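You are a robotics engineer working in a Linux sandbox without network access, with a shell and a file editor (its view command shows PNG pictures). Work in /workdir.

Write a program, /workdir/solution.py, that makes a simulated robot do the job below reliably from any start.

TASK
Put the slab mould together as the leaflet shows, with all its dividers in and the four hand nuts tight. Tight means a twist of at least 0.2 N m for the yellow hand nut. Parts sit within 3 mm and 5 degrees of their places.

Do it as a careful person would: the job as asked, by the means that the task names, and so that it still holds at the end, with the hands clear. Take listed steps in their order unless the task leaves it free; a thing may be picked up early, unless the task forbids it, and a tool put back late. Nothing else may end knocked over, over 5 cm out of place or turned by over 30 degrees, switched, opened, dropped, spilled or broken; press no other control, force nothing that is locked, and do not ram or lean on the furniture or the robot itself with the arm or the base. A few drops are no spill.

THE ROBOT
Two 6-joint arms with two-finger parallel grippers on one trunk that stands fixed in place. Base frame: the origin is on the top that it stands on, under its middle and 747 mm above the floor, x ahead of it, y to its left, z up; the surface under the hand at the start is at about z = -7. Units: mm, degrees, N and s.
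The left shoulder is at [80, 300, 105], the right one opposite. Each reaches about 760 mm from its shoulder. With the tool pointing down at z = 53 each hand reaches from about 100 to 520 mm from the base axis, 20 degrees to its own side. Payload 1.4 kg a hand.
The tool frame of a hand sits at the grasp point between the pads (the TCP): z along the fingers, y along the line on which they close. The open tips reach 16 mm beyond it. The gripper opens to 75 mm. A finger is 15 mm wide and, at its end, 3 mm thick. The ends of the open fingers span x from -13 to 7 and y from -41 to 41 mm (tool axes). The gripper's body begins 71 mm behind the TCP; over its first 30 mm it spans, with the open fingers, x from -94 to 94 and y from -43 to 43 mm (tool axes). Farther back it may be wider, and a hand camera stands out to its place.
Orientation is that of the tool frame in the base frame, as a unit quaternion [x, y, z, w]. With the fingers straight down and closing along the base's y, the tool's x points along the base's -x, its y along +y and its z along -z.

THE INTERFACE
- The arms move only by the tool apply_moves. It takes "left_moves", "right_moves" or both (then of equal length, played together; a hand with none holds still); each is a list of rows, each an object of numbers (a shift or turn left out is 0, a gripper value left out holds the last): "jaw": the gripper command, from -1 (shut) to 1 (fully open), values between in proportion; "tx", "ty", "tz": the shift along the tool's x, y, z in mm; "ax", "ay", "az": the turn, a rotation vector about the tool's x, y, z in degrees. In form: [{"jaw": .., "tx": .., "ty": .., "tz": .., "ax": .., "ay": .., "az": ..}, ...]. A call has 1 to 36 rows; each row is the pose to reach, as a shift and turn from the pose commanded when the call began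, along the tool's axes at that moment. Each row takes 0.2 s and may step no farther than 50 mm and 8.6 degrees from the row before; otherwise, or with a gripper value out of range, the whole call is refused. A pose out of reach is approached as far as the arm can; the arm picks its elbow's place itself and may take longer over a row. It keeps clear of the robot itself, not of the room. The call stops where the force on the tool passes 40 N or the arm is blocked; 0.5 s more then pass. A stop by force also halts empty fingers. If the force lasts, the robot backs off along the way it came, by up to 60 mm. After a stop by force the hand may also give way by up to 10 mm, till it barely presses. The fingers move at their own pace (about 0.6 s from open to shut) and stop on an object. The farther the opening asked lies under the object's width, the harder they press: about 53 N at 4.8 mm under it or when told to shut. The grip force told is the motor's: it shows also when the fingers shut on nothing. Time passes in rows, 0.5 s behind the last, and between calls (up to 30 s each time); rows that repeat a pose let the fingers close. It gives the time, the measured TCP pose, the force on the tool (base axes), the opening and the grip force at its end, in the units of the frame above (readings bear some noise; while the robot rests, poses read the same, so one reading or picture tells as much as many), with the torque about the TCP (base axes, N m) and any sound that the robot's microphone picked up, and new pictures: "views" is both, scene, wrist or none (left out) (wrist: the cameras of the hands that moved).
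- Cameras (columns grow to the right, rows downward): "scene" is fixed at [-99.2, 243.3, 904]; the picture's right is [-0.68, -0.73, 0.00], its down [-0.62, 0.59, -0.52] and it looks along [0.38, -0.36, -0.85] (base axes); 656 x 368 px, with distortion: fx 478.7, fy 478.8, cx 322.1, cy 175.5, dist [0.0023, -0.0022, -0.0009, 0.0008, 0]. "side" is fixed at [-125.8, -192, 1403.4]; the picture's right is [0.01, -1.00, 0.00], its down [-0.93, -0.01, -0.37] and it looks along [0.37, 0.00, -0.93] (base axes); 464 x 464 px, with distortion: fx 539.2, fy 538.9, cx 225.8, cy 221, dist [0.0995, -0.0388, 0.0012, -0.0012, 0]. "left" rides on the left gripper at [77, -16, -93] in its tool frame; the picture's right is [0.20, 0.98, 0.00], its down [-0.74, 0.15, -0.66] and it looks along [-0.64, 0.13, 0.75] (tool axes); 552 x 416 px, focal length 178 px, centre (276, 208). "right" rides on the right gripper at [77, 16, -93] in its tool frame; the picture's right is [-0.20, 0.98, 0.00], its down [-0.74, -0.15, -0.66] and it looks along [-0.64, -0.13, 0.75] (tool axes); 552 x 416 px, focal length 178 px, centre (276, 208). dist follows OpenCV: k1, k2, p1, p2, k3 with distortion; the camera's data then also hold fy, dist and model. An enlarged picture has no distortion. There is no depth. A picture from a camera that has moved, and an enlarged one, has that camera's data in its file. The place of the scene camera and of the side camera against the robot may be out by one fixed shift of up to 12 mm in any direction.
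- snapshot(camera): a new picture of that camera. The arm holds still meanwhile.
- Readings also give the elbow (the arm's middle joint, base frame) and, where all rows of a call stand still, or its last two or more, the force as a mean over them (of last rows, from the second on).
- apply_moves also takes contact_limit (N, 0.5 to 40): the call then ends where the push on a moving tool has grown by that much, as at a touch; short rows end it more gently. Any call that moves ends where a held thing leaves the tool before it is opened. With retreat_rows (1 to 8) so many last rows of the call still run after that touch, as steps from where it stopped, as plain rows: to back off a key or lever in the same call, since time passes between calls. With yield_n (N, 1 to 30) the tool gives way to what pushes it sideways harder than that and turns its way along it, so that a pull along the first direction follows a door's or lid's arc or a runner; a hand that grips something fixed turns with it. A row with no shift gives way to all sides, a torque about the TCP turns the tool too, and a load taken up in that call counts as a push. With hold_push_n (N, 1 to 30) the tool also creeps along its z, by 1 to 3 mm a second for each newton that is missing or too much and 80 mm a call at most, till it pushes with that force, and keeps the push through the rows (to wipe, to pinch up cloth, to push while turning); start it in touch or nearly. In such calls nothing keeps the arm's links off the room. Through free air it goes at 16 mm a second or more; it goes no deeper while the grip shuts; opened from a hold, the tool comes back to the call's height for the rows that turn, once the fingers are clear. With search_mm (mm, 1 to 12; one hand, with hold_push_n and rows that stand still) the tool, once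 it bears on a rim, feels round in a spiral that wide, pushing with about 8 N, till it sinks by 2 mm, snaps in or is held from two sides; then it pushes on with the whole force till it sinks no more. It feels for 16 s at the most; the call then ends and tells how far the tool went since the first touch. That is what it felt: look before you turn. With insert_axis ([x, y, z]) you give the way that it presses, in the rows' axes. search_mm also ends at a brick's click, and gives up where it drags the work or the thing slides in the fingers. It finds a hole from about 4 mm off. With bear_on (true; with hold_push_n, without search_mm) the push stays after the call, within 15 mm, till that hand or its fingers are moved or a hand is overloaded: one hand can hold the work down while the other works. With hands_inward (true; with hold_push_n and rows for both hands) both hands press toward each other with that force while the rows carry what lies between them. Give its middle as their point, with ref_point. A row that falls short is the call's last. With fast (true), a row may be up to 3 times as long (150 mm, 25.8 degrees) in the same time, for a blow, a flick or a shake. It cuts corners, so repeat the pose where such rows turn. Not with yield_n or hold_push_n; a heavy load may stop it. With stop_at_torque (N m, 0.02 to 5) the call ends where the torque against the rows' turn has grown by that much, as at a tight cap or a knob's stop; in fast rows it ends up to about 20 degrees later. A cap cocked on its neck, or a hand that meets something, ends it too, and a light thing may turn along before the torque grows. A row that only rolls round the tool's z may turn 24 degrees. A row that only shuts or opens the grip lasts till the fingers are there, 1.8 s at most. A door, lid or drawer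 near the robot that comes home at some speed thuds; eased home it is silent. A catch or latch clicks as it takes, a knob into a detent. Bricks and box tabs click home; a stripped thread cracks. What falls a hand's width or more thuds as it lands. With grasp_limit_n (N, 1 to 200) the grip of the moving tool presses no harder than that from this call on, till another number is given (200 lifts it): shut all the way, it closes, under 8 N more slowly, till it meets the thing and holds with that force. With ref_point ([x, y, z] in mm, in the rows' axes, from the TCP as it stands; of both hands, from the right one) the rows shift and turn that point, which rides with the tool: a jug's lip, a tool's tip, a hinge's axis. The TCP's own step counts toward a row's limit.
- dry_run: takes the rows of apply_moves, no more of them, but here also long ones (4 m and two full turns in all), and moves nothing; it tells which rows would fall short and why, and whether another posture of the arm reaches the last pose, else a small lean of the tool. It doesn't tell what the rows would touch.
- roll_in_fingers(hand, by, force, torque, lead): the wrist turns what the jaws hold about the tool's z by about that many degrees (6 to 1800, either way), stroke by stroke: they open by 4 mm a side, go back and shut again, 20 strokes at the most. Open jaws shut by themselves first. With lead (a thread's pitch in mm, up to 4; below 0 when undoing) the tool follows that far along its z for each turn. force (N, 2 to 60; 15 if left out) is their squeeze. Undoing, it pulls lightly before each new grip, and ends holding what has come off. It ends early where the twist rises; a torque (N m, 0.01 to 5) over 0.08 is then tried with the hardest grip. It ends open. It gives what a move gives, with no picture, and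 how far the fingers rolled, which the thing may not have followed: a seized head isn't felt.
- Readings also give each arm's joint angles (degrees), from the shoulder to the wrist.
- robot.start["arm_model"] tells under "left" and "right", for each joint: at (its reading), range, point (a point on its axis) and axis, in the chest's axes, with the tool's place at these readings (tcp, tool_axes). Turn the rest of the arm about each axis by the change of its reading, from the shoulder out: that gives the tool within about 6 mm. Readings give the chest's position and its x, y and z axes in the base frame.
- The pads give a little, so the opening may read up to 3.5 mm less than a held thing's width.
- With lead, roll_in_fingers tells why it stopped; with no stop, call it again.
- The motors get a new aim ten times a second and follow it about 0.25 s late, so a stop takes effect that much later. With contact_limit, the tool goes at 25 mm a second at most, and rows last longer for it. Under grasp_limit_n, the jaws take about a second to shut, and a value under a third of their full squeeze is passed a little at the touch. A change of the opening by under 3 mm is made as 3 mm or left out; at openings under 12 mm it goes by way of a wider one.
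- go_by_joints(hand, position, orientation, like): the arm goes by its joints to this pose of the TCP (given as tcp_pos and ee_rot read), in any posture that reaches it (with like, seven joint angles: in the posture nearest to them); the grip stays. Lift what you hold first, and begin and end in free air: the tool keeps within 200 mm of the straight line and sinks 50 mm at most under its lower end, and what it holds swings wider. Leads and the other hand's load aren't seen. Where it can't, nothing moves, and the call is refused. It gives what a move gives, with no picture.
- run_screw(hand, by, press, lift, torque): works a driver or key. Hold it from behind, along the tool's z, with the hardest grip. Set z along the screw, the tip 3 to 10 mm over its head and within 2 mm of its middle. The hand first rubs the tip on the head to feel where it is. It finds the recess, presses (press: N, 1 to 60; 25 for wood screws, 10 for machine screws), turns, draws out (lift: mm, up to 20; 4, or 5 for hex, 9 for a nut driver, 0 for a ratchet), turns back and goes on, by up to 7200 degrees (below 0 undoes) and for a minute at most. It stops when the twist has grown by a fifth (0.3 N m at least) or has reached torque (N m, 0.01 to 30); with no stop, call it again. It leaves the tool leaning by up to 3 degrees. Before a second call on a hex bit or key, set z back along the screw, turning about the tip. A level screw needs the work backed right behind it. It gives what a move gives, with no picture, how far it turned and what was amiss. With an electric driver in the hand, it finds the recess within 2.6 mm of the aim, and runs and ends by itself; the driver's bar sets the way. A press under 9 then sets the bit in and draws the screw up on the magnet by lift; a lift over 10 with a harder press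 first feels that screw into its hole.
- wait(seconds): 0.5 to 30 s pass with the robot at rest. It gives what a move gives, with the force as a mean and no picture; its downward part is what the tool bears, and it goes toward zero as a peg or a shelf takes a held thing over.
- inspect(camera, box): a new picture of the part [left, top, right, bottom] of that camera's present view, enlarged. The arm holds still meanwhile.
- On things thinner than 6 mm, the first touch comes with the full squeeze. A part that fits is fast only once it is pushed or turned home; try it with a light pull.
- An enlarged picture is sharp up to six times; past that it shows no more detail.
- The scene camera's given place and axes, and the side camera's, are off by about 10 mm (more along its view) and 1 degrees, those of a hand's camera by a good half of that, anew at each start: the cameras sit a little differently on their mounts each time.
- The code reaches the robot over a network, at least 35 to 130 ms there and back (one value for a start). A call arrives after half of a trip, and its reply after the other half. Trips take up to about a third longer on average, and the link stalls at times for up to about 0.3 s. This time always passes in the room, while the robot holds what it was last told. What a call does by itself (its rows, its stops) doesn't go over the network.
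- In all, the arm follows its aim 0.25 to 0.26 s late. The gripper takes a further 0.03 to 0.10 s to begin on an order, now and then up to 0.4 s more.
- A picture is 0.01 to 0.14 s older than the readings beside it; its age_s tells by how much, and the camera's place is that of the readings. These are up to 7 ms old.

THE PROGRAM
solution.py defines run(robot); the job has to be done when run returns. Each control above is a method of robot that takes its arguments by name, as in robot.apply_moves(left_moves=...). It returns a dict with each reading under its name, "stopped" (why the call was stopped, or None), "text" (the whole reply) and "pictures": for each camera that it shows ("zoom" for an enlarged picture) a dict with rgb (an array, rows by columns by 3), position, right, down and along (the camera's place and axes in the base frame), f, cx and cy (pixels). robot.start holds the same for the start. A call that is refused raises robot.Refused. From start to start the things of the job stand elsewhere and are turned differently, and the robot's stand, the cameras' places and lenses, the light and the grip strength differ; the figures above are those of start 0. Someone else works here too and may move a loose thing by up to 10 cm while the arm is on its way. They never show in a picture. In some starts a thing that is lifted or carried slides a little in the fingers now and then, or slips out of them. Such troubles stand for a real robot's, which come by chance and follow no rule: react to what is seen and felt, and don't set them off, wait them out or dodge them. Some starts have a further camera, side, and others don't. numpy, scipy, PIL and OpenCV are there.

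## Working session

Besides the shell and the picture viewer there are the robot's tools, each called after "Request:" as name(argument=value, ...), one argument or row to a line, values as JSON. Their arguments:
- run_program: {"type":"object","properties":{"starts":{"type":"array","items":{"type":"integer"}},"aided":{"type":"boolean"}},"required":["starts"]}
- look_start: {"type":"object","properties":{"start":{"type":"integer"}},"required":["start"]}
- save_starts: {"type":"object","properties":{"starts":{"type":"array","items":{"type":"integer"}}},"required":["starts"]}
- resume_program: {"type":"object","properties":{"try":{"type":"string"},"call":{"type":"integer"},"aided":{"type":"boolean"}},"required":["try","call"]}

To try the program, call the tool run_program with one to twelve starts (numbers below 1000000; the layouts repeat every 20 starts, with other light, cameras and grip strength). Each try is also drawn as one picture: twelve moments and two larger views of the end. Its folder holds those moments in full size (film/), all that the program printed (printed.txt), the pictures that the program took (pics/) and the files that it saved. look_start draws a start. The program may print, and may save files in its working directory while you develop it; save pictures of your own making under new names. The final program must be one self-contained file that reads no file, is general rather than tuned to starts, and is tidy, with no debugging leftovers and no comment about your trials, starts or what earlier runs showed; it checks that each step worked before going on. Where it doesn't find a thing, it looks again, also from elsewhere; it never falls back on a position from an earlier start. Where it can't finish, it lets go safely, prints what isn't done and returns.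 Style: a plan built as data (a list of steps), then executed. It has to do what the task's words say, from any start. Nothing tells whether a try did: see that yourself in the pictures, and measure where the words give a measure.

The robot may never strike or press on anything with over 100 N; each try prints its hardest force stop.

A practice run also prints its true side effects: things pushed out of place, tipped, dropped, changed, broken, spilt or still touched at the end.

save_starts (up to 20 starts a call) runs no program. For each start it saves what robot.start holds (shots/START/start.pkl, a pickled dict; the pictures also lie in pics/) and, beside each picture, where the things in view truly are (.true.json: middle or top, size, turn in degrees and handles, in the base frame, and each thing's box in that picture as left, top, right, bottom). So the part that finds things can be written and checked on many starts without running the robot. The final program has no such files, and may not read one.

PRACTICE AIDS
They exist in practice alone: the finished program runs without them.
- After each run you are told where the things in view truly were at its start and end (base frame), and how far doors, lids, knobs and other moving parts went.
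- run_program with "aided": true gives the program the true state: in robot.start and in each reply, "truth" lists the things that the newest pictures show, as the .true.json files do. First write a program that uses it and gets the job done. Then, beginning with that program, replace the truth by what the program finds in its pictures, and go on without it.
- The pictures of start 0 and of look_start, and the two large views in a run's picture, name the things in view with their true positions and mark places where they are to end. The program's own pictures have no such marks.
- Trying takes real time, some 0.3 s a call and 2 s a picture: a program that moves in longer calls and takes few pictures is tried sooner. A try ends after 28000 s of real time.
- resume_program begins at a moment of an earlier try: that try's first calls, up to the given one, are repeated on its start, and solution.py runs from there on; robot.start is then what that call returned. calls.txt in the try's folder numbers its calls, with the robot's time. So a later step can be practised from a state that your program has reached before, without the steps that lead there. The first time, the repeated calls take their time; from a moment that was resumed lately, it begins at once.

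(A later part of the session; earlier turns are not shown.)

```bash
cd /workdir && cat src/d_arm.py
```

```text
# ---------------------------------------------------------------- the arms

SIDES = {"left": 1, "right": -1}
UPPER_ARM, FOREARM, WRIST, HAND = 264.0, (-60.0, 0.0, 245.0), 74.0, np.array([44.0, 0.0, 166.2])
LINKS = [Shape(None, [box]) for box in ([(-38, 38), (-45, 45), (-40, 300)], [(-95, 30), (-40, 40), (-35, 280)],
                                        [(-42, 42), (-42, 42), (-35, 115)])]
JOINT_LOW = np.array([-135.0, -45.0, 20.0, -86.0, 8.0, -116.0])
JOINT_HIGH = np.array([135.0, 110.0, 168.0, 86.5, 172.0, 116.0])
HOME = np.array([0.0, 26, 72, 83, 90, 0])
PARKED = np.array([-60.0, -20, 108, 85, 90, -100])
# Swings of the joints that die away, so that friction leaves the arm close to its aim.
DITHER = np.outer([0.55, -0.47, 0.39, -0.31, 0.23, -0.15, 0.08, 0.0], [1, 1, -1, 1, 1, 1])
BACKLASH = 0.11
ROW_MM, ROW_DEGREES, MOST_ROWS = 35.0, 8.0, 36
AHEAD = (138, 0, 414, 208)
FINGERTIPS = (172, 110, 380, 267)
TIP_CORNER, TIP_OUTSIDE = (5.0, 0.0, 14.0), 1.5


def hinge(axis, angles, offset=(0, 0, 0)):
    angles = np.radians(angles)
    T = np.zeros(np.shape(angles) + (4, 4))
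    a, b = (axis + 1) % 3, (axis + 2) % 3
    T[..., axis, axis] = T[..., 3, 3] = 1
    T[..., a, a] = T[..., b, b] = np.cos(angles)
    T[..., b, a], T[..., a, b] = np.sin(angles), -np.sin(angles)
    T[..., :3, 3] = offset
    return T


def arm_root(side):
    return np.array([60.1, 300.0 * side, 105.1])


def link_frames(side, q):
    """The frames of the shoulder, the elbow, the wrist and the tool."""
    q = np.moveaxis(np.asarray(q, float), -1, 0)
    shoulder = hinge(2, -side * q[0], arm_root(side)) @ hinge(1, q[1], (20, 0, 0))
    elbow = shoulder @ hinge(1, q[2], (0, 0, UPPER_ARM))
    wrist = elbow @ hinge(1, q[3], FOREARM)
    tool = wrist @ hinge(0, -side * (q[4] - 90), (0, 0, WRIST)) @ hinge(2, -side * q[5]) @ shift(*HAND)
    return shoulder, elbow, wrist, tool


def forward(side, q):
    return link_frames(side, q)[-1]


def backward(side, T):
    """Joint angles for tool poses; not a number where the arm is too short."""
    knuckle = T[..., :3, 3] - T[..., :3, :3] @ HAND - arm_root(side)
    heading = np.degrees(np.arctan2(knuckle[..., 1], knuckle[..., 0]))
    M = hinge(1, -180.0) @ hinge(2, -heading) @ T
    pitch = np.pi + np.arctan2(M[..., 0, 2], M[..., 2, 2])
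    out = np.hypot(knuckle[..., 0], knuckle[..., 1]) - 20 - WRIST * np.sin(pitch)
    up = knuckle[..., 2] - WRIST * np.cos(pitch)
    length = norm(FOREARM)
    cosine = (out ** 2 + up ** 2 - UPPER_ARM ** 2 - length ** 2) / (2 * UPPER_ARM * length)
    bend = np.arccos(np.where(np.abs(cosine) <= 1, cosine, np.nan))
    shoulder = np.arctan2(out, up) - np.arctan2(length * np.sin(bend), UPPER_ARM + length * np.cos(bend))
    elbow = bend - np.arctan2(FOREARM[0], FOREARM[2])
    return np.degrees(np.stack([
        -side * np.radians(heading), shoulder, elbow, pitch - shoulder - elbow,
        np.pi / 2 + side * np.arcsin(np.clip(M[..., 1, 2], -1, 1)),
        -side * np.arctan2(M[..., 1, 0], M[..., 1, 1])], -1))


def sag(q):
    """What the arm's weight adds to the joint angles, unseen by the motors."""
    upper, fore, hand, aside = np.moveaxis(np.sin(np.radians(np.concatenate(
        [np.cumsum(q[..., 1:4], -1) - (0, 13.8, 0), q[..., 4:5] - 90], -1))), -1, 0)
    return np.stack([0 * hand, 0.32 * upper + 0.19 * fore + 0.05 * hand, 0.14 * fore + 0.04 * hand,
                     0.2 * hand + 0.12 * np.tanh(12 * hand), -0.25 * aside - 0.05 * np.tanh(12 * aside), 0 * hand], -1)


def stray(side, q, offsets):
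    """The readings make up for how the joints' offsets shift the tool at home, but less so as the arm stretches."""
    at_home = (forward(side, HOME + offsets) - forward(side, HOME))[:3, 3]
    heading, half_bend = np.radians(-side * q[..., 0]), np.radians(np.maximum(q[..., 2] - 13.8, 1) / 2)
    slant = np.radians(q[..., 1]) + half_bend
    outward = np.stack([np.sin(slant) * np.cos(heading), np.sin(slant) * np.sin(heading), np.cos(slant)], -1)
    strain = np.hypot(outward @ at_home / (68 * np.sin(half_bend)), norm(at_home) / 120) ** 4
    return at_home * (strain / (1 + strain))[..., None]


def tool_pose(p, yaw=0.0, tilt=0.0, lean=0.0):
    """Fingers down, the camera looking along yaw; tilt swings the tips forward and lean to the left."""
    return hinge(2, yaw, p) @ hinge(0, lean) @ hinge(1, 180.0 - tilt)


def between(A, B, share):
    return pose(A[:3, :3] @ rot(share * rotvec(A[:3, :3].T @ B[:3, :3])), A[:3, 3] + share * (B[:3, 3] - A[:3, 3]))


class Link:
    """The robot, with its newest readings."""

    def __init__(self, robot):
        self.robot = robot
        self.readings = dict(robot.start)
        self.fixed_cameras = [c for c in ("scene", "side") if c in robot.start["pictures"]]

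    def act(self, control, **arguments):
        try:
            reply = getattr(self.robot, control)(**arguments)
        except self.robot.Refused as refusal:
            raise Trouble(f"the robot refused a move: {refusal}") from None
        self.readings.update(reply)
        return reply

    def view(self, camera, box=None):
        if box is None:
            return View(self.robot.snapshot(camera=camera)["pictures"][camera])
        return View(self.robot.inspect(camera=camera, box=[int(b) for b in box])["pictures"]["zoom"])


class Arm:
    """One arm, with a model of how its readings err that is learnt from what its camera sees.

    The errors are a twist of the arm's root, an offset for each joint and a twist of the camera's mount.
    """

    PRIOR = np.array([30, 30, 15, 1.2, 1.2, 2, 2, 2, 2, 5, 5, 5, 8, 8, 10, 0.6, 0.6, 0.6])

    def __init__(self, link, name):
        self.link, self.name, self.side = link, name, SIDES[name]
        self.aim = self.read_pose()
        self.jaw = 75.0
        self.trim = np.zeros(6)
        self.given_mount = inv(self.aim) @ link.view(name).pose
        self.forget()

    def forget(self):
        self.errors = np.zeros(18)
        self.errors_cov = spread(*self.PRIOR)
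        self.sightings = []
        self.tips = []
        self.cast = np.ones(3)
        self.calibrate()

    def read(self, what):
        return np.array(self.link.readings[f"{self.name}_{what}"], float)

    def read_pose(self):
        return pose(Rotation.from_quat(self.read("ee_rot")).as_matrix(), self.read("tcp_pos"))

    def state(self):
        """The joint readings less the first joint's backlash, and what the tool's finer reading adds to them."""
        q = np.delete(self.read("joint angles"), 2)
        finer = self.read("tcp_pos") - forward(self.side, q)[:3, 3]
        q[0] -= np.clip(0.7 * (backward(self.side, self.aim)[0] - q[0]), -BACKLASH, BACKLASH)
        return np.r_[q, finer]

    def opening(self):
        return float(self.read("grip_width"))

    def model(self, state, errors):
        q = state[..., :6] + errors[6:12]
        T = forward(self.side, q + sag(q))
        T[..., :3, 3] += stray(self.side, q, errors[6:12])
        if state.shape[-1] > 6:
            T[..., :3, 3] += state[..., 6:]
        return self.root(errors) @ T

    def root(self, errors):
        at = shift(*arm_root(self.side))
        return at @ twist(errors[:6]) @ inv(at)

    def mount(self, errors=None):
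        return self.given_mount @ twist((self.errors if errors is None else errors)[12:])

    def tool(self, q=None):
        """Where the tool truly is, now or at these joint readings."""
        return self.model(self.state() if q is None else np.asarray(q, float), self.errors)

    def bones(self, q):
        frames = link_frames(self.side, q + self.errors[6:12])
        return np.stack([(self.root(self.errors) @ f)[..., :3, 3] for f in frames], -2)

    def bodies(self):
        """Blocks that stand for the arm where it is now."""
        frames = link_frames(self.side, self.state()[:6] + self.errors[6:12])
        return [*(Body(shape, self.root(self.errors) @ frame) for shape, frame in zip(LINKS, frames)),
                Body(Shape(None, hand_boxes(self.opening(), self.side) + (-1, 1)), self.tool())]

    def joints_for(self, T):
        goal = inv(self.root(self.errors)) @ T
        aim = goal.copy()
        for _ in range(5):
            q = backward(self.side, aim)
            q -= sag(q)
            aim[..., :3, 3] = goal[..., :3, 3] - stray(self.side, q, self.errors[6:12])
        return q - self.errors[6:12]

    def leeway(self, q):
        """Degrees to the nearest end of a joint's range; below zero where there is no such posture."""
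        return np.nan_to_num(np.minimum(q - JOINT_LOW, JOINT_HIGH - q).min(-1), nan=-99.0)

    def aimed_joints(self):
        q = backward(self.side, self.aim)
        return self.state()[:6] if np.isnan(q).any() else q

    # ---- learning the errors

    def misfit(self, errors):
        usual = backward(self.side, tool_pose((380, 220 * self.side, 90)))
        parts = [errors / self.PRIOR, (self.model(usual, errors) - forward(self.side, usual))[:3, 3] / 20]
        to_camera = inv(self.mount(errors))
        for point, seen in self.tips:
            local = apply(to_camera, point)
            parts.append((local[:2] / local[2] - seen) / 0.0015)
        if self.sightings:
            states, cameras, whiteners = map(np.array, zip(*self.sightings))
            D = inv(cameras) @ self.model(states, errors) @ self.mount(errors)
            gaps = np.c_[D[:, :3, 3], Rotation.from_matrix(D[:, :3, :3]).as_rotvec(degrees=True)]
            parts.append(np.einsum("nij,nj->ni", whiteners, gaps).ravel())
        return np.concatenate(parts)

    def calibrate(self):
        for _ in range(5):
            r = self.misfit(self.errors)
            J = np.array([self.misfit(self.errors + 0.01 * e) - r for e in np.eye(18)]).T / 0.01
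            weight = np.ones(len(r))
            if len(self.sightings) > 3:
                sizes = np.square(r[-6 * len(self.sightings):].reshape(-1, 6)).sum(1)
                weight[-6 * len(self.sightings):] = np.repeat(1 / (1 + sizes / 25), 6)
            self.errors_cov = inv(J.T @ (J * weight[:, None]))
            self.errors = self.errors - self.errors_cov @ J.T @ (weight * r)

    def play(self):
        """How far backlash leaves the camera from where the model puts it, in the camera's frame."""
        return carried(inv(self.mount()), spread(0.45, 0.45, 0.45, 0.15, 0.15, 0.15))

    def camera_slopes(self, state):
        def camera(errors):
            return self.model(state, errors) @ self.mount(errors)

        back = inv(camera(self.errors))
        return np.array([untwist(back @ camera(self.errors + 0.01 * e)) for e in np.eye(18)]).T / 0.01

    def camera_cov(self, state):
        J = self.camera_slopes(state)
        return J @ self.errors_cov @ J.T + self.play()

    def add_sighting(self, state, camera, cov):
        self.sightings.append((state, camera, np.linalg.cholesky(inv(cov + self.play())).T))
        self.calibrate()

    def sight_fingertips(self):
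        """Learns the camera's place on the hand from the dark fingertips, seen against wood."""
        view = self.view(FINGERTIPS)
        view.pose = self.mount()
        opening = self.opening()
        points = [np.add(TIP_CORNER, (0, s * (opening / 2 + TIP_OUTSIDE), 0)) for s in (-1, 1)]
        red = cv2.GaussianBlur(view.rgb[..., 0], (0, 0), 1.0)
        warm = red - cv2.GaussianBlur(view.rgb[..., 2], (0, 0), 1.0)
        dark = (red < 0.62 * np.percentile(red, 80)) & (warm < 0.45 * np.percentile(warm, 80))
        labels, _ = ndimage.label(ndimage.binary_opening(dark, iterations=2))
        found = []
        for point in points:
            expected = view.project(point)
            onward = view.project(point + (0, 0, 1)) - expected
            near = np.argwhere(labels > 0)[:, ::-1]
            near = near[norm(near - expected, axis=1) < 85]
            if len(near) < 300:
                return False
            names = labels[near[:, 1], near[:, 0]]
            finger = near[names == np.bincount(names).argmax()]
            reach = finger @ onward / norm(onward)
            found.append(finger[reach > reach.max() - 3].mean(0))
        span, expected = found[1] - found[0], view.project(points[1]) - view.project(points[0])
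        if abs(norm(span) / norm(expected) - 1) > 0.15 or span @ expected < 0.999 * norm(span) * norm(expected):
            return False
        self.tips += [(point, (pixel - view.centre) / view.f) for point, pixel in zip(points, found)]
        self.calibrate()
        return True

    # ---- looking

    def view(self, box=None):
        """A picture of the hand's camera, placed in the room."""
        view = self.link.view(self.name, box)
        view.state, view.opening = self.state(), self.opening()
        view.rgb /= self.cast
        self.place_view(view)
        return view

    def look(self, *boxes):
        return [self.view(box) for box in (None, *boxes)]

    def place_view(self, view, camera=None):
        view.pose = self.tool(view.state) @ self.mount() if camera is None else camera
        view.cov = self.camera_cov(view.state)
        margin = 1.0 if self.tips else 9.0
        fingers = Shape(None, hand_boxes(view.opening, self.side)[:-1] + (-margin, margin))
        view.screens = [Body(fingers, view.pose @ inv(self.mount()))]

    # ---- moving

    def send(self, aims, **options):
        """Plays poses, given as the robot reads them, one to a row. Tells why it stopped early, if it did."""
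        for first in range(0, len(aims), MOST_ROWS):
            batch = aims[first:first + MOST_ROWS]
            rows = [dict(zip(("tx", "ty", "tz", "ax", "ay", "az"), untwist(inv(self.aim) @ T).tolist()),
                         jaw=self.jaw / 37.5 - 1) for T in batch]
            reply = self.link.act("apply_moves", **{f"{self.name}_moves": rows}, **options)
            self.aim = batch[-1]
            if reply["stopped"] or "out of reach" in reply["text"]:
                self.aim = self.read_pose()
                if "left the tool" in (reply["stopped"] or ""):
                    raise Slipped(f"the {self.name} hand lost what it held")
                return reply["stopped"] or f"the {self.name} arm fell short"
        return None

    def steps(self, postures, mm=ROW_MM, degrees=ROW_DEGREES):
        """Postures, a row apart, along straight lines in joint space through the given ones."""
        way = []
        for a, b in zip(postures, postures[1:]):
            fine = forward(self.side, np.linspace(a, b, 21))
            moves = inv(fine[:-1]) @ fine[1:]
            angles = np.degrees(Rotation.from_matrix(moves[:, :3, :3]).magnitude())
            count = int(20 * max(norm(moves[:, :3, 3], axis=1).max() / mm, angles.max() / degrees)) + 1
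            way += list(np.linspace(a, b, count + 1)[1:])
        return np.array(way)

    def follow(self, postures, **options):
        postures = np.array(postures)
        if (self.leeway(postures) < -3).any():
            raise Trouble(f"the {self.name} arm can't reach there")
        stop = self.send(forward(self.side, np.clip(postures, JOINT_LOW - 1, JOINT_HIGH + 1)), **options)
        if stop:
            raise Trouble(stop)

    def swing(self, *postures):
        self.trim = np.zeros(6)
        way = self.steps([self.aimed_joints(), *postures])
        self.follow([*np.clip(way, JOINT_LOW, JOINT_HIGH), way[-1]])

    def line(self, *goals, mm=12.0):
        """Postures that take the aim along straight lines through true tool poses."""
        way, start = [], self.tool(self.aimed_joints() - self.trim)
        for goal in goals:
            step = untwist(inv(start) @ goal)
            count = int(max(norm(step[:3]) / mm, norm(step[3:]) / 6.0)) + 1
            way += [between(start, goal, (i + 1) / count) for i in range(count)]
            start = goal
        return self.joints_for(np.array(way)) + self.trim

    def slide(self, *goals, mm=12.0):
        self.follow(self.line(*goals, mm=mm))

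    def settle(self, goal, within=0.6, tries=3):
        """Brings the tool itself to a pose, trimming the aim against its load. Gives the distance left."""
        for attempt in range(tries):
            way = self.line(goal, mm=8)
            self.follow([*way, *(way[-1] + DITHER)])
            self.trim += (self.joints_for(goal) - self.joints_for(self.tool())) * (0.8 if attempt == 0 else 0.5)
            self.trim = np.clip(self.trim, -2, 2)
            off = untwist(inv(goal) @ self.tool())
            if norm(off) < within:
                break
        return norm(off)

    def relax(self):
        """Takes the aim back to where the tool is, so that it presses on nothing."""
        here = self.tool()
        self.trim = np.zeros(6)
        self.slide(here)
        return here

    def back_off(self, height):
        """Frees the fingers and raises the hand, drawing it in or tilting it where the arm can't go straight up."""
        here = self.relax()
        if self.jaw < self.opening() - 2:
            self.grip(min(self.opening() + 10, 75))
        q = np.clip(self.aimed_joints(), JOINT_LOW, JOINT_HIGH)
        way = []
        for rise in np.arange(8, height - here[2, 3] + 8, 8):
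            higher = self.joints_for(shift(z=rise) @ here)
            q = np.clip(q - (0, 1, 0, 0, 0, 0) if np.isnan(higher).any() else higher, JOINT_LOW, JOINT_HIGH)
            way.append(q)
        if way:
            self.swing(*way)

    def grip(self, opening, force=200):
        self.jaw = float(opening)
        self.send([self.aim] * 2, grasp_limit_n=force)
        return self.opening()

    def twist_on(self, place):
        """The torque, in N m, with which a thing resists being turned clockwise about its z axis."""
        axis = self.read_pose() @ inv(self.tool()) @ place
        lever = (self.read("tcp_pos") - axis[:3, 3]) / 1000
        return float((self.read("moment") + np.cross(lever, self.read("wrist_force"))) @ axis[:3, 2])
```

```bash
cd /workdir && cat src/g_plan.py
```

```text
# ---------------------------------------------------------------- choosing grasps and ways

CRUISE = STUD_TOP + 16
PAD_END = np.array([-1.2, 0.0, 7.0])
Hop = namedtuple("Hop", "arm grasp start goal seat")


def box_points(boxes, spacing):
    """Points all over the faces of boxes."""
    points = []
    for box in boxes:
        lines = [np.linspace(a, b, int((b - a) / spacing) + 2) for a, b in box]
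        grid = np.stack(np.meshgrid(*lines, indexing="ij"), -1).reshape(-1, 3)
        points.append(grid[((grid == box[:, 0]) | (grid == box[:, 1])).any(1)])
    return np.concatenate(points)


def hull_points(shape, spacing=7.0):
    return box_points([np.c_[shape.low, shape.high]], spacing)


@functools.lru_cache(maxsize=None)
def hand_points(opening, side):
    return box_points(hand_boxes(opening, side), 9.0)


def open_for(kind):
    return 2 * kind.shape.high[1] + 16


def hover_rise(kind):
    """From a grasp up to where the fingertips are well above the part."""
    return shift(z=kind.shape.high[2] - kind.tips + 14)


class Relief:
    """How high things stand on the table, widened by a small, a middling and a large margin."""

    def __init__(self, ground, bodies):
        tops = np.zeros_like(ground)
        blocks = [apply(b.pose, list(itertools.product(*box))) for b in bodies for box in b.shape.boxes]
        for block in sorted(blocks, key=lambda points: points[:, 2].max()):
            TABLE.paint(tops, block, block[:, 2].max())
        self.close, self.near, self.wide = [cv2.dilate(np.maximum(ground, tops), disc(d)) for d in (4, 12, 20)]

    def admits(self, arm, tool, opening):
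        """Whether the hand fits in at this pose."""
        local = hand_points(round(opening), arm.side)
        points = apply(tool, local)
        fingers = local[:, 2] > -48
        floor = np.where(fingers, TABLE.at(self.close, points) + 0.8, TABLE.at(self.near, points) + 5)
        return (points[:, 2] > floor).all() and clear_of_robot(arm, arm.joints_for(tool), points)

    def clearing(self, shape, T):
        """The height at which a part lifted straight up from T is clear of what stands round it."""
        return max(TABLE.at(self.wide, apply(T, hull_points(shape))).max(), T[2, 3]) + 12


def clear_of_robot(arm, q, points):
    """Whether points keep away from the arm's own column and upper arm, and the arm from the other, parked one."""
    *_, wrist, tool = link_frames(arm.side, q)
    other_elbow = link_frames(-arm.side, PARKED)[1]
    camera = apply(tool, arm.given_mount[:3, 3]) - arm_root(-arm.side)
    if norm((wrist - other_elbow)[:3, 3]) < 165 or norm(camera[:2]) < 160:
        return False
    shoulder, elbow = arm.bones(q)[:2]
    own, other = apply(arm.root(arm.errors), [arm_root(arm.side), arm_root(-arm.side)])
    up = np.array([0, 0, 100])
    for a, b, radius in ((own - up, own, 64), (shoulder, elbow, 50), (other - up, other + up, 80)):
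        share = np.clip((points - a) @ (b - a) / norm(b - a) ** 2, 0, 1)
        if norm(points - a - share[:, None] * (b - a), axis=1).min() < radius:
            return False
    return True


def route(arm, start, goal, relief, opening, load=None):
    """Postures that lead over everything from one posture to another, or None. The load is in the tool's frame."""
    points = hand_points(round(opening), arm.side)
    points = points if load is None else np.r_[points, load]
    axis = apply(arm.root(arm.errors), arm_root(arm.side))
    ends = []
    for T in arm.tool(np.array([start, goal])):
        x, y, z = apply(T, -HAND) - axis
        heading = np.degrees(np.arctan2(y, x))
        yaw, lean, pitch = Rotation.from_matrix(T[:3, :3]).as_euler("ZXY", degrees=True)
        ends.append([heading, np.hypot(x, y), z, wrap(yaw - heading), wrap(180 - pitch), lean])
    out, up = np.array(list(itertools.product(range(-250, 130, 10), range(-90, 1, 6)))).T
    for height, bulge in ((CRUISE, 0), (CRUISE + 20, -50), (CRUISE + 10, 60), (CRUISE + 30, -120), (CRUISE, 120)):
        vias = []
        for share in np.linspace(0, 1, 7):
            heading, radius, z, yaw, tilt, lean = np.array(ends).T @ (1 - share, share)
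            outward = rot((0, 0, heading))[:, 0]
            T = tool_pose(axis + radius * outward + (0, 0, z), heading + yaw, tilt, lean) @ shift(*HAND)
            rise = max(height - apply(T, points)[:, 2].min(), 0)
            near = np.repeat(T[None], len(out), 0)
            near[:, :3, 3] += (out + bulge * np.sin(np.pi * share))[:, None] * outward
            near[:, 2, 3] += rise + up
            q = arm.joints_for(near)
            vias.append(q[np.argmin(np.abs(out) + 3 * np.abs(up) + 1e4 * (arm.leeway(q) < 0.5))])
        if (arm.leeway(np.array(vias)) < 0.5).any():
            continue
        way = np.array([start, *arm.steps([start, *vias, goal], 12, 4)])
        moved = np.array([apply(T, points) for T in arm.tool(way)])
        room = (moved[..., 2] - TABLE.at(relief.wide, moved)).min(1)
        if room.min() >= min(8, room[0] - 1, room[-1] - 1) and all(
                clear_of_robot(arm, q, p) for q, p in zip(way[2:-1:2], moved[2:-1:2])):
            return [*vias, goal]
    return None


def grasps_of(kind):
    """The tool's poses in the part's frame, each with a cost that prefers upright grasps near the middle."""
    tip = np.array(list(itertools.product((-8, 8), [0], [16])))
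    round_part = kind.shape is NUT
    for along, yaw, tilt in itertools.product(kind.holds, range(0, 360, min(kind.period, 180)),
                                              (0, 7, -10, 15, 22, 30, -20) + (37, 43) * round_part):
        T = tool_pose((-along, 0, 0), 0, tilt) @ shift(*-PAD_END * round_part)
        lowest = min(apply(T, tip)[:, 2].min(), apply(T, hand_points(0, 1))[:, 2].min())
        cost = (abs(tilt - 4) / 14) ** 2 + abs(along - kind.holds[0]) / 40
        yield turn(z=yaw) @ shift(z=kind.tips - lowest) @ T, cost


def skews_of(kind):
    """Leans and turns, in the part's frame, with which a part that is hard to get at may be taken all the same."""
    for lean in (0, 6, 12):
        rise = (open_for(kind) / 2 + 3) * np.sin(np.radians(lean))
        for toward in range(0, 360, min(kind.period, 180) if lean else 360):
            for yaw in (0, 20, -20) if kind.shape is NUT else (0, 8, -8):
                yield (shift(z=kind.tips + rise) @ turn(z=yaw + toward) @ turn(x=lean) @ turn(z=-toward)
                       @ shift(z=-kind.tips))


def dislike_of(tools, tried):
    """A cost for tool poses that are like those that have been tried in vain."""
    return sum(5 * np.exp(-np.square((tools - tool) * (2.5, 2.5, 2.5, 0.008)).sum((-2, -1))) for tool in tried)


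class Mover:
    """Plans how parts of one kind get into their seats: by which arm and grasp, and where they are regrasped."""

    REGRASP = 8.0

    def __init__(self, arms, kind, relief, tried):
        self.kind, self.relief, self.tried = kind, relief, tried
        grasps, costs = map(np.array, zip(*grasps_of(kind)))
        self.arms, self.grasps, self.grasp_costs = arms, grasps, costs

    def lifted(self, T):
        return shift(z=self.relief.clearing(self.kind.shape, T) - T[2, 3]) @ T

    def choice(self, index):
        return self.arms[index // len(self.grasps)], self.grasps[index % len(self.grasps)]

    def leeways(self, places):
        """For each row of places and each arm and grasp, the least leeway of the joints; a straight elbow has little."""
        tools = np.array(places)[:, :, None] @ self.grasps
        leeways = []
        for arm in self.arms:
            q = arm.joints_for(tools)
            leeways.append(np.fmin(arm.leeway(q), 0.5 + (q[..., 2] - JOINT_LOW[2]) / 6).min(1))
        return np.concatenate(leeways, 1)

    def costs(self, places):
        """For each place and each arm and grasp, the cost of handling the part there; infinite if out of reach."""
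        leeway = self.leeways([[shift(z=-4) @ T, hover_rise(self.kind) @ T, self.lifted(T)] for T in places])
        costs = self.grasp_costs + dislike_of(np.array(places)[:, None] @ self.grasps, self.tried)
        return np.where(leeway > 0.5, np.tile(costs, len(self.arms)) + 6 / np.maximum(leeway, 1), np.inf)

    def first_turn_costs(self, places):
        """A nut has to be given its first turn with the grasp that brings it."""
        enough, ample = [self.leeways([T @ hinge(2, np.linspace(0, -span, 5), (0, 0, 26)) for T in places]) > 2
                         for span in (120, 200)]
        return np.where(ample, 0, np.where(enough, 3, np.inf))

    def plan(self, starts, goals, stops=()):
        """The cheapest chain of hops to one of the (pose, seat) goals, with its cost.

        It begins at the first of the starts that allows one. From any but the very first, the part is regrasped.
        """
        places = [starts[0], *(T for T, _ in goals), *stops]
        costs = np.concatenate([self.costs(places[i:i + 100]) for i in range(0, len(places), 100)])
        seats = [None, *(seat for _, seat in goals), *[None] * len(stops)]
        is_goal = np.array([seat is not None for seat in seats])
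        if self.kind.shape is NUT:
            costs[is_goal] += self.first_turn_costs(np.array(places)[is_goal])
        for start in starts:
            places[0], costs[0] = start, self.costs([start])
            for _ in range(400):
                total, chain = self.cheapest(costs, is_goal, start is starts[0])
                if not chain:
                    break
                blocked = self.first_block(places, chain)
                if blocked is None:
                    return total, [Hop(*self.choice(grasp), places[a], places[b], seats[b]) for a, grasp, b in chain]
                costs[blocked] = np.inf
        return np.inf, None

    def cheapest(self, costs, is_goal, may_go_straight):
        """The cheapest chain of (place, grasp, next place) from place 0, with up to three regrasps."""
        # to_go[n][place, grasp]: what is left to pay on putting the part there, with n regrasps allowed.
        to_go = [np.where(is_goal[:, None], costs, np.inf)]
        for _ in range(3):
            onward = (costs + to_go[-1].min(0)).min(1, keepdims=True)
            onward[0] = np.inf
            to_go.append(np.where(is_goal[:, None], costs, costs + self.REGRASP + onward))
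        if not may_go_straight:
            to_go[-1][is_goal] = np.inf
        total, chain, here = (costs[0] + to_go[-1].min(0)).min(), [], 0
        while total < np.inf and not is_goal[here]:
            table = to_go.pop()
            grasp = int((costs[here] + table.min(0)).argmin())
            chain.append((here, grasp, int(table[:, grasp].argmin())))
            here = chain[-1][2]
        return total, chain

    def first_block(self, places, chain):
        opening = open_for(self.kind)
        for begin, index, end in chain:
            arm, grasp = self.choice(index)
            for place in (begin, end):
                if not self.relief.admits(arm, places[place] @ grasp, opening):
                    return place, index
        for begin, index, end in chain:
            arm, grasp = self.choice(index)
            a, b = [arm.joints_for(self.lifted(places[place]) @ grasp) for place in (begin, end)]
            if not route(arm, a, b, self.relief, opening - 16, apply(inv(grasp), hull_points(self.kind.shape))):
                return max(begin, end), index
        return None
```

```bash
cd /workdir && cat src/h_bench.py src/i_handle.py
```

```text
# ---------------------------------------------------------------- what is known of the bench

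SURVEY = [*([heading, -22, 112, 85, 90, 0] for heading in (-75, -25, 25, 75)),
          *([heading, 22, 68, 85, 90, 0] for heading in (70, 42, 14, -14, -42, -70))]
LEAFLET_SLOPE, LEAFLET_TOP = 1.7, 260.0
HERE = np.eye(4)
SEATED_WITHIN = 2.8


def end_offsets(shape, T):
    """Where a part's two lower ends are, counted from where they belong; T is its pose against its seat."""
    ends = np.outer((1, -1), (0 if shape is NUT else shape.high[0], 0, 0))
    return apply(T, ends) - ends


def is_seated(shape, T):
    return np.abs(end_offsets(shape, T)).max() < SEATED_WITHIN and T[2, 2] > 0.99


class Bench:
    def __init__(self, robot):
        self.link = Link(robot)
        self.arms = [Arm(self.link, name) for name in SIDES]
        self.plate = None
        self.seated = {}
        self.loose = []
        self.rack_slots = []
        self.ground = self.bare = None
        self.camera_shifts = {}
        self.tried = []
        self.hold = None

    def mould(self):
        """The plate and what has been seated on it, in the mould's frame."""
        return [Body(PLATE, HERE), *self.seated.values()]

    def bodies(self, without=None):
        return [*(Body(b.shape, self.plate @ b.pose) for b in self.mould()), Body(STUD_SET, self.plate),
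                *(part for part in self.loose if part is not without)]

    def relief(self, without=None):
        return Relief(self.ground, self.bodies(without))

    def free_seats(self, kind):
        return [i for i in range(len(kind.seats)) if (kind.name, i) not in self.seated]

    def travel(self, arm, goal, load=None, carried_part=None):
        """Takes an arm to a posture, with the other arm out of its way."""
        for other in self.arms:
            if other is not arm and goal is not PARKED:
                self.park(other)
        way = route(arm, arm.aimed_joints(), goal, self.relief(carried_part), max(arm.jaw, arm.opening()), load)
        if not way:
            raise Trouble(f"no clear way for the {arm.name} arm")
        arm.swing(*way)

    def park(self, arm):
        q = arm.aimed_joints()
        if np.abs(q - PARKED).max() < 2:
            return
        if self.ground is None or arm.tool()[2, 3] > CRUISE + 25:
            arm.swing(np.r_[q[0], -10, 100, 85, 90, q[5]], PARKED)
        else:
            self.travel(arm, PARKED)

    def learn(self):
        """Finds the plate and learns from it how each arm's readings err."""
        for arm in self.arms:
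            self.park(arm)
        for heading in (-110, -20, None):
            self.plate = find_plate(self.link)
            if self.plate is not None:
                break
            if heading is None:
                raise Trouble("the base plate is not to be seen")
            for arm in self.arms:
                arm.swing(np.r_[heading, PARKED[1:]])
        for arm in self.arms:
            arm.forget()
            learn_arm(arm, self.plate)
            self.park(arm)

    def survey(self, aside=0.0):
        """Looks the whole table over with both hands' cameras."""
        views = []
        for arm in self.arms:
            self.park(arm)
        for arm in self.arms:
            arm.jaw = 14.0
            for posture in SURVEY:
                arm.swing(np.add(posture, (aside, 0, 0, 0, 0, 0)))
                views += arm.look(AHEAD)
            self.park(arm)
        self.locate_mould(views)
        self.loose = []
        self.look_in_seats(views)
        self.read_survey(views)

    def locate_mould(self, views):
        for look in (lambda: self.plate, lambda: find_plate(self.link)):
            guess = look()
            if guess is None:
                continue
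            guess = guess @ turn(z=180 * (abs(wrap(yaw_of(guess) - yaw_of(self.plate))) > 90))
            near = best_views(views, Body(PLATE, guess), 4)
            fits = [fit_pose([view], self.mould(), guess, resting_cov(view, guess, 4, 1.5)) for view in near]
            best = max(fits, key=lambda fit: fit.count)
            if best.support > 0.6:
                fit = fit_pose(near, self.mould(), standing(best.pose, 0), spread(2, 2, 1, 0.3, 0.3, 1), search=0)
                note("! mould at", best.support, fit.support, untwist(inv(self.plate) @ fit.pose))
                self.plate = standing(fit.pose, 0)
                return
        raise Trouble("the mould is not to be seen")

    def look_in_seats(self, views):
        """Finds parts that were let go in the seats that are to be filled next; one that is not home counts as loose."""
        kind = next((kind for kind in KINDS.values() if self.free_seats(kind)), None)
        if kind is None:
            return
        views = screened(best_views(views, Body(PLATE, self.plate), 8), [])
        for view in views:
            fit = fit_pose([view], self.mould(), self.plate, resting_cov(view, self.plate, 1, 0.3))
            view.pose = self.plate @ inv(fit.pose) @ view.pose
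        views = screened(views, self.bodies())
        doubt = spread(1, 1, 3, 3, 3, 15) if kind.shape is NUT else spread(1, 1, 4, 1, 3, 0.5)
        for index in self.free_seats(kind):
            seat = kind.seats[index] @ shift(z=THREAD_START * (kind.shape is NUT))
            fit = max((fit_pose(views, [Body(kind.shape, HERE)], self.plate @ seat @ shift(z=z), doubt, len(views))
                       for z in np.arange(0, kind.entry - seat[2, 3], 8)), key=lambda fit: fit.support)
            note("! in seat", kind.name, index, fit.support, fit.count, untwist(inv(self.plate @ seat) @ fit.pose))
            if fit.support > 0.6 and fit.count > 60:
                off = inv(self.plate @ seat) @ fit.pose
                if is_seated(kind.shape, off):
                    self.seated[kind.name, index] = Body(kind.shape, seat @ turn(z=yaw_of(off) * (kind.shape is NUT)))
                else:
                    self.loose.append(Part(kind, fit.pose))

    def read_survey(self, views):
        top = top_view(views, 4.0)
        x, y, _ = np.moveaxis(apply(inv(find_leaflet(top, self.plate)), TABLE.points(0)), -1, 0)
        leaflet = (x > -2) & (np.abs(y) < LEAFLET_HALF + 2)
        for kind in KINDS.values():
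            missing = len(self.free_seats(kind)) - sum(part.kind is kind for part in self.loose)
            if missing:
                self.loose += find_parts(views, kind, ~leaflet, self.bodies())[:missing]
        self.rack_slots = self.rack_slots or [part.pose for part in self.loose if part.shape.high[1] < 3]
        racks = find_racks(top * ~leaflet[..., None], self.plate, self.loose)
        self.ground = np.maximum(RACK_TOP * racks, leaflet * np.minimum(LEAFLET_SLOPE * (x + 4), LEAFLET_TOP))
        self.ground = self.ground.astype(np.float32)
        feet = [apply(arm.root(arm.errors), arm_root(arm.side))[:2] for arm in self.arms]
        self.ground[norm(TABLE.xy - np.mean(feet, 0) + (60, 0), axis=2) < 75] = LEAFLET_TOP
        self.bare = (coloured(top, "white") & (np.abs(top.max(2) - 1) < 0.45)).astype(np.uint8)
        self.ground[beyond_far_edge(self.bare * ~leaflet)] = LEAFLET_TOP
        for foot in feet:
            self.bare[(np.abs(TABLE.xy - foot) < (55, 125)).all(2)] = 0
        for part in self.loose:
            if part.pose[2, 3] == 0:
                TABLE.paint(self.bare, apply(part.pose, corners(part.shape, 12)), 1)

    def onlookers(self, arm, plate, screens):
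        """Close views from the fixed cameras and the other hand, placed so that the mould shows at this pose."""
        other, = (a for a in self.arms if a is not arm)
        scope = apply(self.plate, np.r_[corners(PLATE), corners(STUD_SET) + (0, 0, 50)])
        views = []
        for camera in (*self.link.fixed_cameras, other.name):
            wide = other.look()[0] if camera == other.name else self.link.view(camera)
            box = box_round(wide, scope, 6)
            if (box[2:] - box[:2]).min() < 20:
                continue
            if camera == other.name:
                view, = screened([other.view(box)], other.bodies()[:2])
                cov = resting_cov(view, self.plate, 2, 0.5)
            else:
                view = self.link.view(camera, box)
                view.screens = other.bodies()
                view.pose = self.camera_shifts.get(camera, HERE) @ view.pose
                doubt = 0.3 if camera in self.camera_shifts else 1.0
                cov = carried(inv(self.plate) @ view.pose, spread(12, 12, 18, 1, 1, 1) * doubt ** 2)
            hidden, = screened([view], [*arm.bodies(), *screens, Body(STUD_SET, self.plate)])
            fit = fit_pose([hidden], self.mould(), self.plate, cov)
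            note("mould:" + camera, [hidden], self.mould(), fit, untwist(inv(self.plate) @ fit.pose))
            if fit.support > 0.5 and fit.count > 200:
                self.camera_shifts[camera] = self.plate @ inv(fit.pose) @ self.camera_shifts.get(camera, HERE)
                view.pose = plate @ inv(fit.pose) @ view.pose
                views += screened([view], arm.bodies())
        return views

    def stops(self, part, relief):
        """Places where a part may be put down to be grasped anew."""
        shape = part.shape
        if shape.high[1] < 3:
            return [T @ turn(z=yaw) for T in self.rack_slots for yaw in (0, 180)
                    if not any(norm(p.pose[:2, 3] - T[:2, 3]) < 20 for p in self.loose if p is not part)]
        turns = range(0, 360, 60 if shape is NUT else 15)
        rim = box_points([[*np.c_[shape.low - 12, shape.high + 12][:2], (0, 0)]] * np.ones(1), 9)
        free = (relief.wide == 0) & (cv2.morphologyEx(self.bare, cv2.MORPH_CLOSE, disc(16)) > 0)
        cells = TABLE.xy[::15, ::15][free[::15, ::15] & (np.abs(TABLE.xy[::15, ::15, 0] - 330) < 220)]
        places = [shift(*xy) @ turn(z=yaw_of(self.plate) + yaw) for xy in cells for yaw in turns]
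        places = [T for T in places if TABLE.at(free, apply(T, rim)).all()]
        for x, y, yaw in itertools.product((-40, 0, 40), (-30, 0, 30), turns):
            T = self.plate @ shift(x, y, PLATE_TOP) @ turn(z=yaw)
            if TABLE.at(relief.wide, apply(T, rim)).max() < PLATE_TOP + 1:
                places.append(T)
        return places

    def choose(self, kind):
        """The part to fetch next and its first hop, chosen so that the parts left over still reach their seats."""
        parts, seats = [p for p in self.loose if p.kind is kind], self.free_seats(kind)
        if not parts:
            raise Trouble(f"no loose {kind.name} is to be seen")
        yaws = range(0, 360, 15 if kind.shape is NUT else kind.period)
        goals = {seat: [(self.plate @ kind.seats[seat] @ turn(z=yaw), seat) for yaw in yaws] for seat in seats}
        movers = {part: Mover(self.arms, kind, self.relief(part), self.tried) for part in parts}
        direct = {(part, seat): movers[part].plan([part.pose], goals[seat]) for part in parts for seat in seats}
        pairs = min((list(zip(parts, order)) for order in itertools.permutations(seats, len(parts))),
                    key=lambda pairs: sum(min(direct[pair][0], 3 * Mover.REGRASP) for pair in pairs))
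        plans = [(*direct[pair], pair[0]) for pair in pairs]
        if min(cost for cost, *_ in plans) > 2 * Mover.REGRASP:
            for part, mover in movers.items():
                starts = [part.pose @ skew for skew in skews_of(kind)] if part.pose[2, 3] == 0 else [part.pose]
                plans.append((*mover.plan(starts, sum(goals.values(), []), self.stops(part, mover.relief)), part))
        _, hops, part = min(plans, key=lambda plan: plan[0])
        if not hops:
            raise Trouble(f"no way was found to bring a {kind.name} to its seat")
        return part, hops


# ---------------------------------------------------------------- picking up and putting in

def close_up(shape):
    return FINGERTIPS if shape is NUT else AHEAD


def sight(bench, arm, shape, guess, doubt):
    """Sees a part and the mould in the same pictures, so that the arm's errors drop out.

    Gives the mould's pose and the part's fit. The guess is a function of the mould's pose.
    """
    part = Body(shape, guess(bench.plate))
    views = arm.look(close_up(shape))
    hidden = screened(views, [part, Body(STUD_SET, bench.plate)])
    mould = fit_pose(hidden, bench.mould(), bench.plate, resting_cov(views[0], bench.plate, 1.5, 0.4))
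    note("mould", hidden, bench.mould(), mould, untwist(inv(bench.plate) @ mould.pose))
    if mould.support < 0.45:
        raise Trouble("the mould is not where it was")
    views = screened(views + bench.onlookers(arm, mould.pose, [part]),
                     [Body(b.shape, mould.pose @ b.pose) for b in bench.mould()])
    fit = fit_pose(views, [Body(shape, HERE)], guess(mould.pose), doubt, search=len(views))
    note("sight", views, [Body(shape, HERE)], fit, untwist(inv(guess(mould.pose)) @ fit.pose))
    bench.plate = standing(between(bench.plate, mould.pose, 0.2), 0)
    return mould.pose, fit


class Hold:
    """A part in a hand."""

    def __init__(self, bench, arm, part, grasp, in_tool):
        self.bench, self.arm, self.part, self.grasp = bench, arm, part, grasp
        self.in_tool = self.clamped(in_tool)
        self.plate = bench.plate

    def clamped(self, in_tool):
        """The nearest pose in which the part lies flat between the pads."""
        free = pose(tool_pose((0, 0, 0), yaw_of(self.grasp @ turn(z=90)) - 90)[:3, :3])
        off = untwist(inv(free) @ self.grasp @ in_tool @ free) * (1, 0, 1, 0, 1, 0)
        return inv(self.grasp) @ free @ twist(off) @ inv(free)

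    def pose(self):
        return self.arm.tool() @ self.in_tool

    def tool_for(self, T, rise=0.0):
        return T @ shift(z=rise) @ inv(self.in_tool)

    def gripped(self):
        width = 2 * self.part.shape.high[1]
        return max(width - 4.5, 0.6) < self.arm.opening() < width + 3.5

    def check_grip(self):
        if not self.gripped():
            raise Slipped(f"the {self.part.kind.name} is not between the fingers")

    def sight(self):
        """Sees anew how the part sits in the fingers and where the mould is."""
        self.check_grip()
        tool, guess = self.arm.tool(), self.clamped(self.in_tool)
        doubt = carried(inv(guess) @ shift(z=7), spread(3, 0.5, 3, 0.3, 4, 0.3))
        self.plate, fit = sight(self.bench, self.arm, self.part.shape, lambda _: tool @ guess, doubt)
        note("held", fit.support, untwist(self.grasp @ inv(tool) @ fit.pose))
        if fit.support < 0.45:
            raise Trouble(f"the {self.part.kind.name} can't be made out in the fingers")
        self.in_tool = inv(tool) @ fit.pose

    def ends(self, seat):
        return end_offsets(self.part.shape, inv(self.plate @ seat) @ self.pose())


def see_part(bench, arm, part):
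    """Where a standing part appears from the hand's present place; its distance follows from its level."""
    views = screened(arm.look(close_up(part.shape)), bench.bodies(part))
    for mm, degrees in ((3, 1.5), (9, 15 if part.shape is NUT else 4)):
        fit = fit_pose(views, [Body(part.shape, HERE)], part.pose, resting_cov(views[0], part.pose, mm, degrees))
        note("part", views, [Body(part.shape, HERE)], fit, untwist(inv(part.pose) @ fit.pose))
        if fit.support > (0.7 if part.shape is NUT else 0.55):
            break
    else:
        raise Trouble(f"the {part.kind.name} is not where it was")
    top = fit.pose @ shift(z=part.shape.high[2])
    ray = top[:3, 3] - views[0].pose[:3, 3]
    top[:3, 3] += 0.7 * (part.pose[2, 3] - fit.pose[2, 3]) * ray / ray[2]
    level = standing(part.pose, part.pose[2, 3])
    return standing(top, top[2, 3]) @ inv(level) @ part.pose @ shift(z=-part.shape.high[2])


def pick(bench, part, hop):
    arm, kind, skew = hop.arm, part.kind, inv(part.pose) @ hop.start
    grasp = skew @ hop.grasp
    arm.jaw = open_for(kind)
    bench.travel(arm, arm.joints_for(hover_rise(kind) @ part.pose @ grasp))
    for _ in range(3):
        seen = see_part(bench, arm, part)
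        moved = norm((seen - part.pose)[:2, 3])
        part.pose = shift(z=part.pose[2, 3] - seen[2, 3]) @ seen
        arm.slide(hover_rise(kind) @ seen @ grasp)
        if moved < 6:
            break
    arm.slide(shift(z=3) @ seen @ grasp)
    if arm.settle(seen @ grasp, 1.2, 2) > 5:
        raise Trouble(f"something keeps the fingers from the {kind.name}")
    bench.hold = hold = Hold(bench, arm, part, hop.grasp, inv(arm.tool()) @ seen @ skew)
    arm.grip(0)
    note("gripped", arm.opening(), untwist(hop.grasp @ hold.in_tool))
    hold.check_grip()
    lift(hold)
    return hold


def lift(hold):
    here = hold.pose()
    clear = hold.bench.relief(hold.part).clearing(hold.part.shape, standing(here, hold.part.pose[2, 3]))
    hold.arm.slide(shift(z=max(clear - here[2, 3], 0)) @ hold.arm.tool(), mm=10)
    hold.check_grip()


def carry(hold, goal):
    """Brings the held part over its goal, clear of what stands round it."""
    bench, arm, part = hold.bench, hold.arm, hold.part
    rise = bench.relief(part).clearing(part.shape, goal) - goal[2, 3]
    posture = arm.joints_for(hold.tool_for(goal, rise))
    if arm.leeway(posture) < -3:
        raise Trouble(f"the {part.kind.name} sits in the fingers so that it can't reach its goal")
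    bench.travel(arm, np.clip(posture, JOINT_LOW, JOINT_HIGH), apply(hold.in_tool, hull_points(part.shape)), part)
    hold.check_grip()


def release(hold):
    arm, kind = hold.arm, hold.part.kind
    here = arm.relax()
    arm.grip(open_for(kind) - 4)
    hold.bench.hold = None
    arm.slide(hover_rise(kind) @ here)


def shake(way, degrees):
    return way + np.outer((-1.0) ** np.arange(len(way)), DITHER[0]) * degrees / DITHER[0, 0]


def feel_in(hold, goal, top, bottom, sway):
    """Lowers the held part from one height over its goal to another, swaying so that its ends find their way in."""
    share = np.linspace(0, 1, 30)
    fade = sway * np.minimum(1, 5 * np.minimum(share + 0.1, 1 - share))
    x, y, yaw = fade * np.sin(2 * np.pi * np.outer((3, 7, 5), share))
    yaw *= np.degrees(0.7 / hold.part.shape.high[0])
    places = hinge(2, yaw, np.c_[x, y, top + (bottom - top) * share])
    way = hold.arm.line(*hold.tool_for(goal @ places))
    hold.arm.follow([*shake(way, 0.3), way[-1]])


def enter(hold, seat, sway, bias):
    """Lines the held part up over its seat and starts it in. Tells whether both its ends went in."""
    arm, mouth = hold.arm, hold.part.kind.entry - seat[2, 3]
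    arm.settle(hold.tool_for(hold.plate @ seat, mouth + 5), 0.8, 2)
    hold.sight()
    note("lined up", hold.ends(seat).ravel())
    feel_in(hold, hold.plate @ seat @ shift(*bias), mouth + 2, mouth - 8, sway)
    hold.sight()
    note("at mouth", (hold.ends(seat) - (0, 0, mouth)).ravel(), arm.read("wrist_force"))
    return hold.ends(seat)[:, 2].max() < mouth - 3.5


def push_home(hold, seat):
    """Lowers the part, shaking it gently, till it goes no deeper. Tells whether it is seated."""
    arm = hold.arm
    before, height = np.inf, hold.ends(seat)[:, 2].mean()
    while height < before - 1.5:
        way = arm.line(hold.tool_for(hold.plate @ seat, max(height - 12, -5)), mm=1.2)
        arm.follow([*shake(np.r_[way, [way[-1]] * 3], 0.35), way[-1]])
        hold.check_grip()
        before, height = height, hold.ends(seat)[:, 2].mean()
        note("down", hold.ends(seat).ravel(), arm.read("wrist_force"))
    hold.sight()
    note("end", hold.ends(seat).ravel())
    return np.abs(hold.ends(seat)).max() < SEATED_WITHIN + 0.4


def insert(hold, seat):
    hold.sight()
    for sway, answer in ((0.7, 0), (0.7, 0), (1.0, 0.6), (0.4, 0), (1.2, 0.4), (0.7, 0.8), (1.8, 0)):
        bias = -answer * np.clip(hold.ends(seat).mean(0)[:2], -2.5, 2.5)
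        if enter(hold, seat, sway, bias) and (push_home(hold, seat) or push_home(hold, seat)):
            return
    raise Trouble(f"the {hold.part.kind.name} does not go into its seat")


def set_down(hold, goal):
    arm = hold.arm
    rise = RACK_TOP - RACK_FLOOR + 2 if goal[2, 3] == RACK_FLOOR else 8
    arm.settle(hold.tool_for(goal, rise), 1.0, 2)
    feel_in(hold, goal, rise, -4, 0.1 * rise - 0.8)
    note("set down", untwist(inv(goal) @ hold.pose()))
    hold.part.pose = standing(hold.pose(), goal[2, 3])


def confirm_seated(bench, hop, part, seat):
    """Makes sure that a part that has been let go is in its seat, and counts it to the mould."""
    doubt = spread(1, 1, 1, 3, 3, 5) if part.shape is NUT else spread(0.5, 0.5, 0.5, 0.5, 0.2, 0.3)
    plate, fit = sight(bench, hop.arm, part.shape, lambda mould: mould @ seat, doubt)
    note("left", end_offsets(part.shape, inv(plate @ seat) @ fit.pose).ravel())
    if fit.support < 0.45 or not is_seated(part.shape, inv(plate @ seat) @ fit.pose):
        raise Trouble(f"the {part.kind.name} does not show in its seat")
    bench.loose.remove(part)
    bench.seated[part.kind.name, hop.seat] = Body(part.shape, seat)


def fetch(bench, kind):
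    """Brings a part over a free seat, regrasping it on the way if need be. Gives the hold and the last hop."""
    for _ in range(6):
        part, (hop, *_) = bench.choose(kind)
        note("hop", kind.name, hop.arm.name, untwist(hop.grasp @ turn(y=180)), hop.seat, hop.goal[:3, 3])
        bench.tried += [hop.start @ hop.grasp, hop.goal @ hop.grasp]
        hold = pick(bench, part, hop)
        carry(hold, hop.goal)
        if hop.seat is not None:
            return hold, hop
        set_down(hold, hop.goal)
        release(hold)
    raise Trouble(f"the {kind.name} gets no nearer to its seat")


def fit_part(bench, kind):
    """Puts one more wall, divider or bar into its seat."""
    hold, hop = fetch(bench, kind)
    seat = inv(bench.plate) @ hop.goal
    insert(hold, seat)
    release(hold)
    confirm_seated(bench, hop, hold.part, seat)
```

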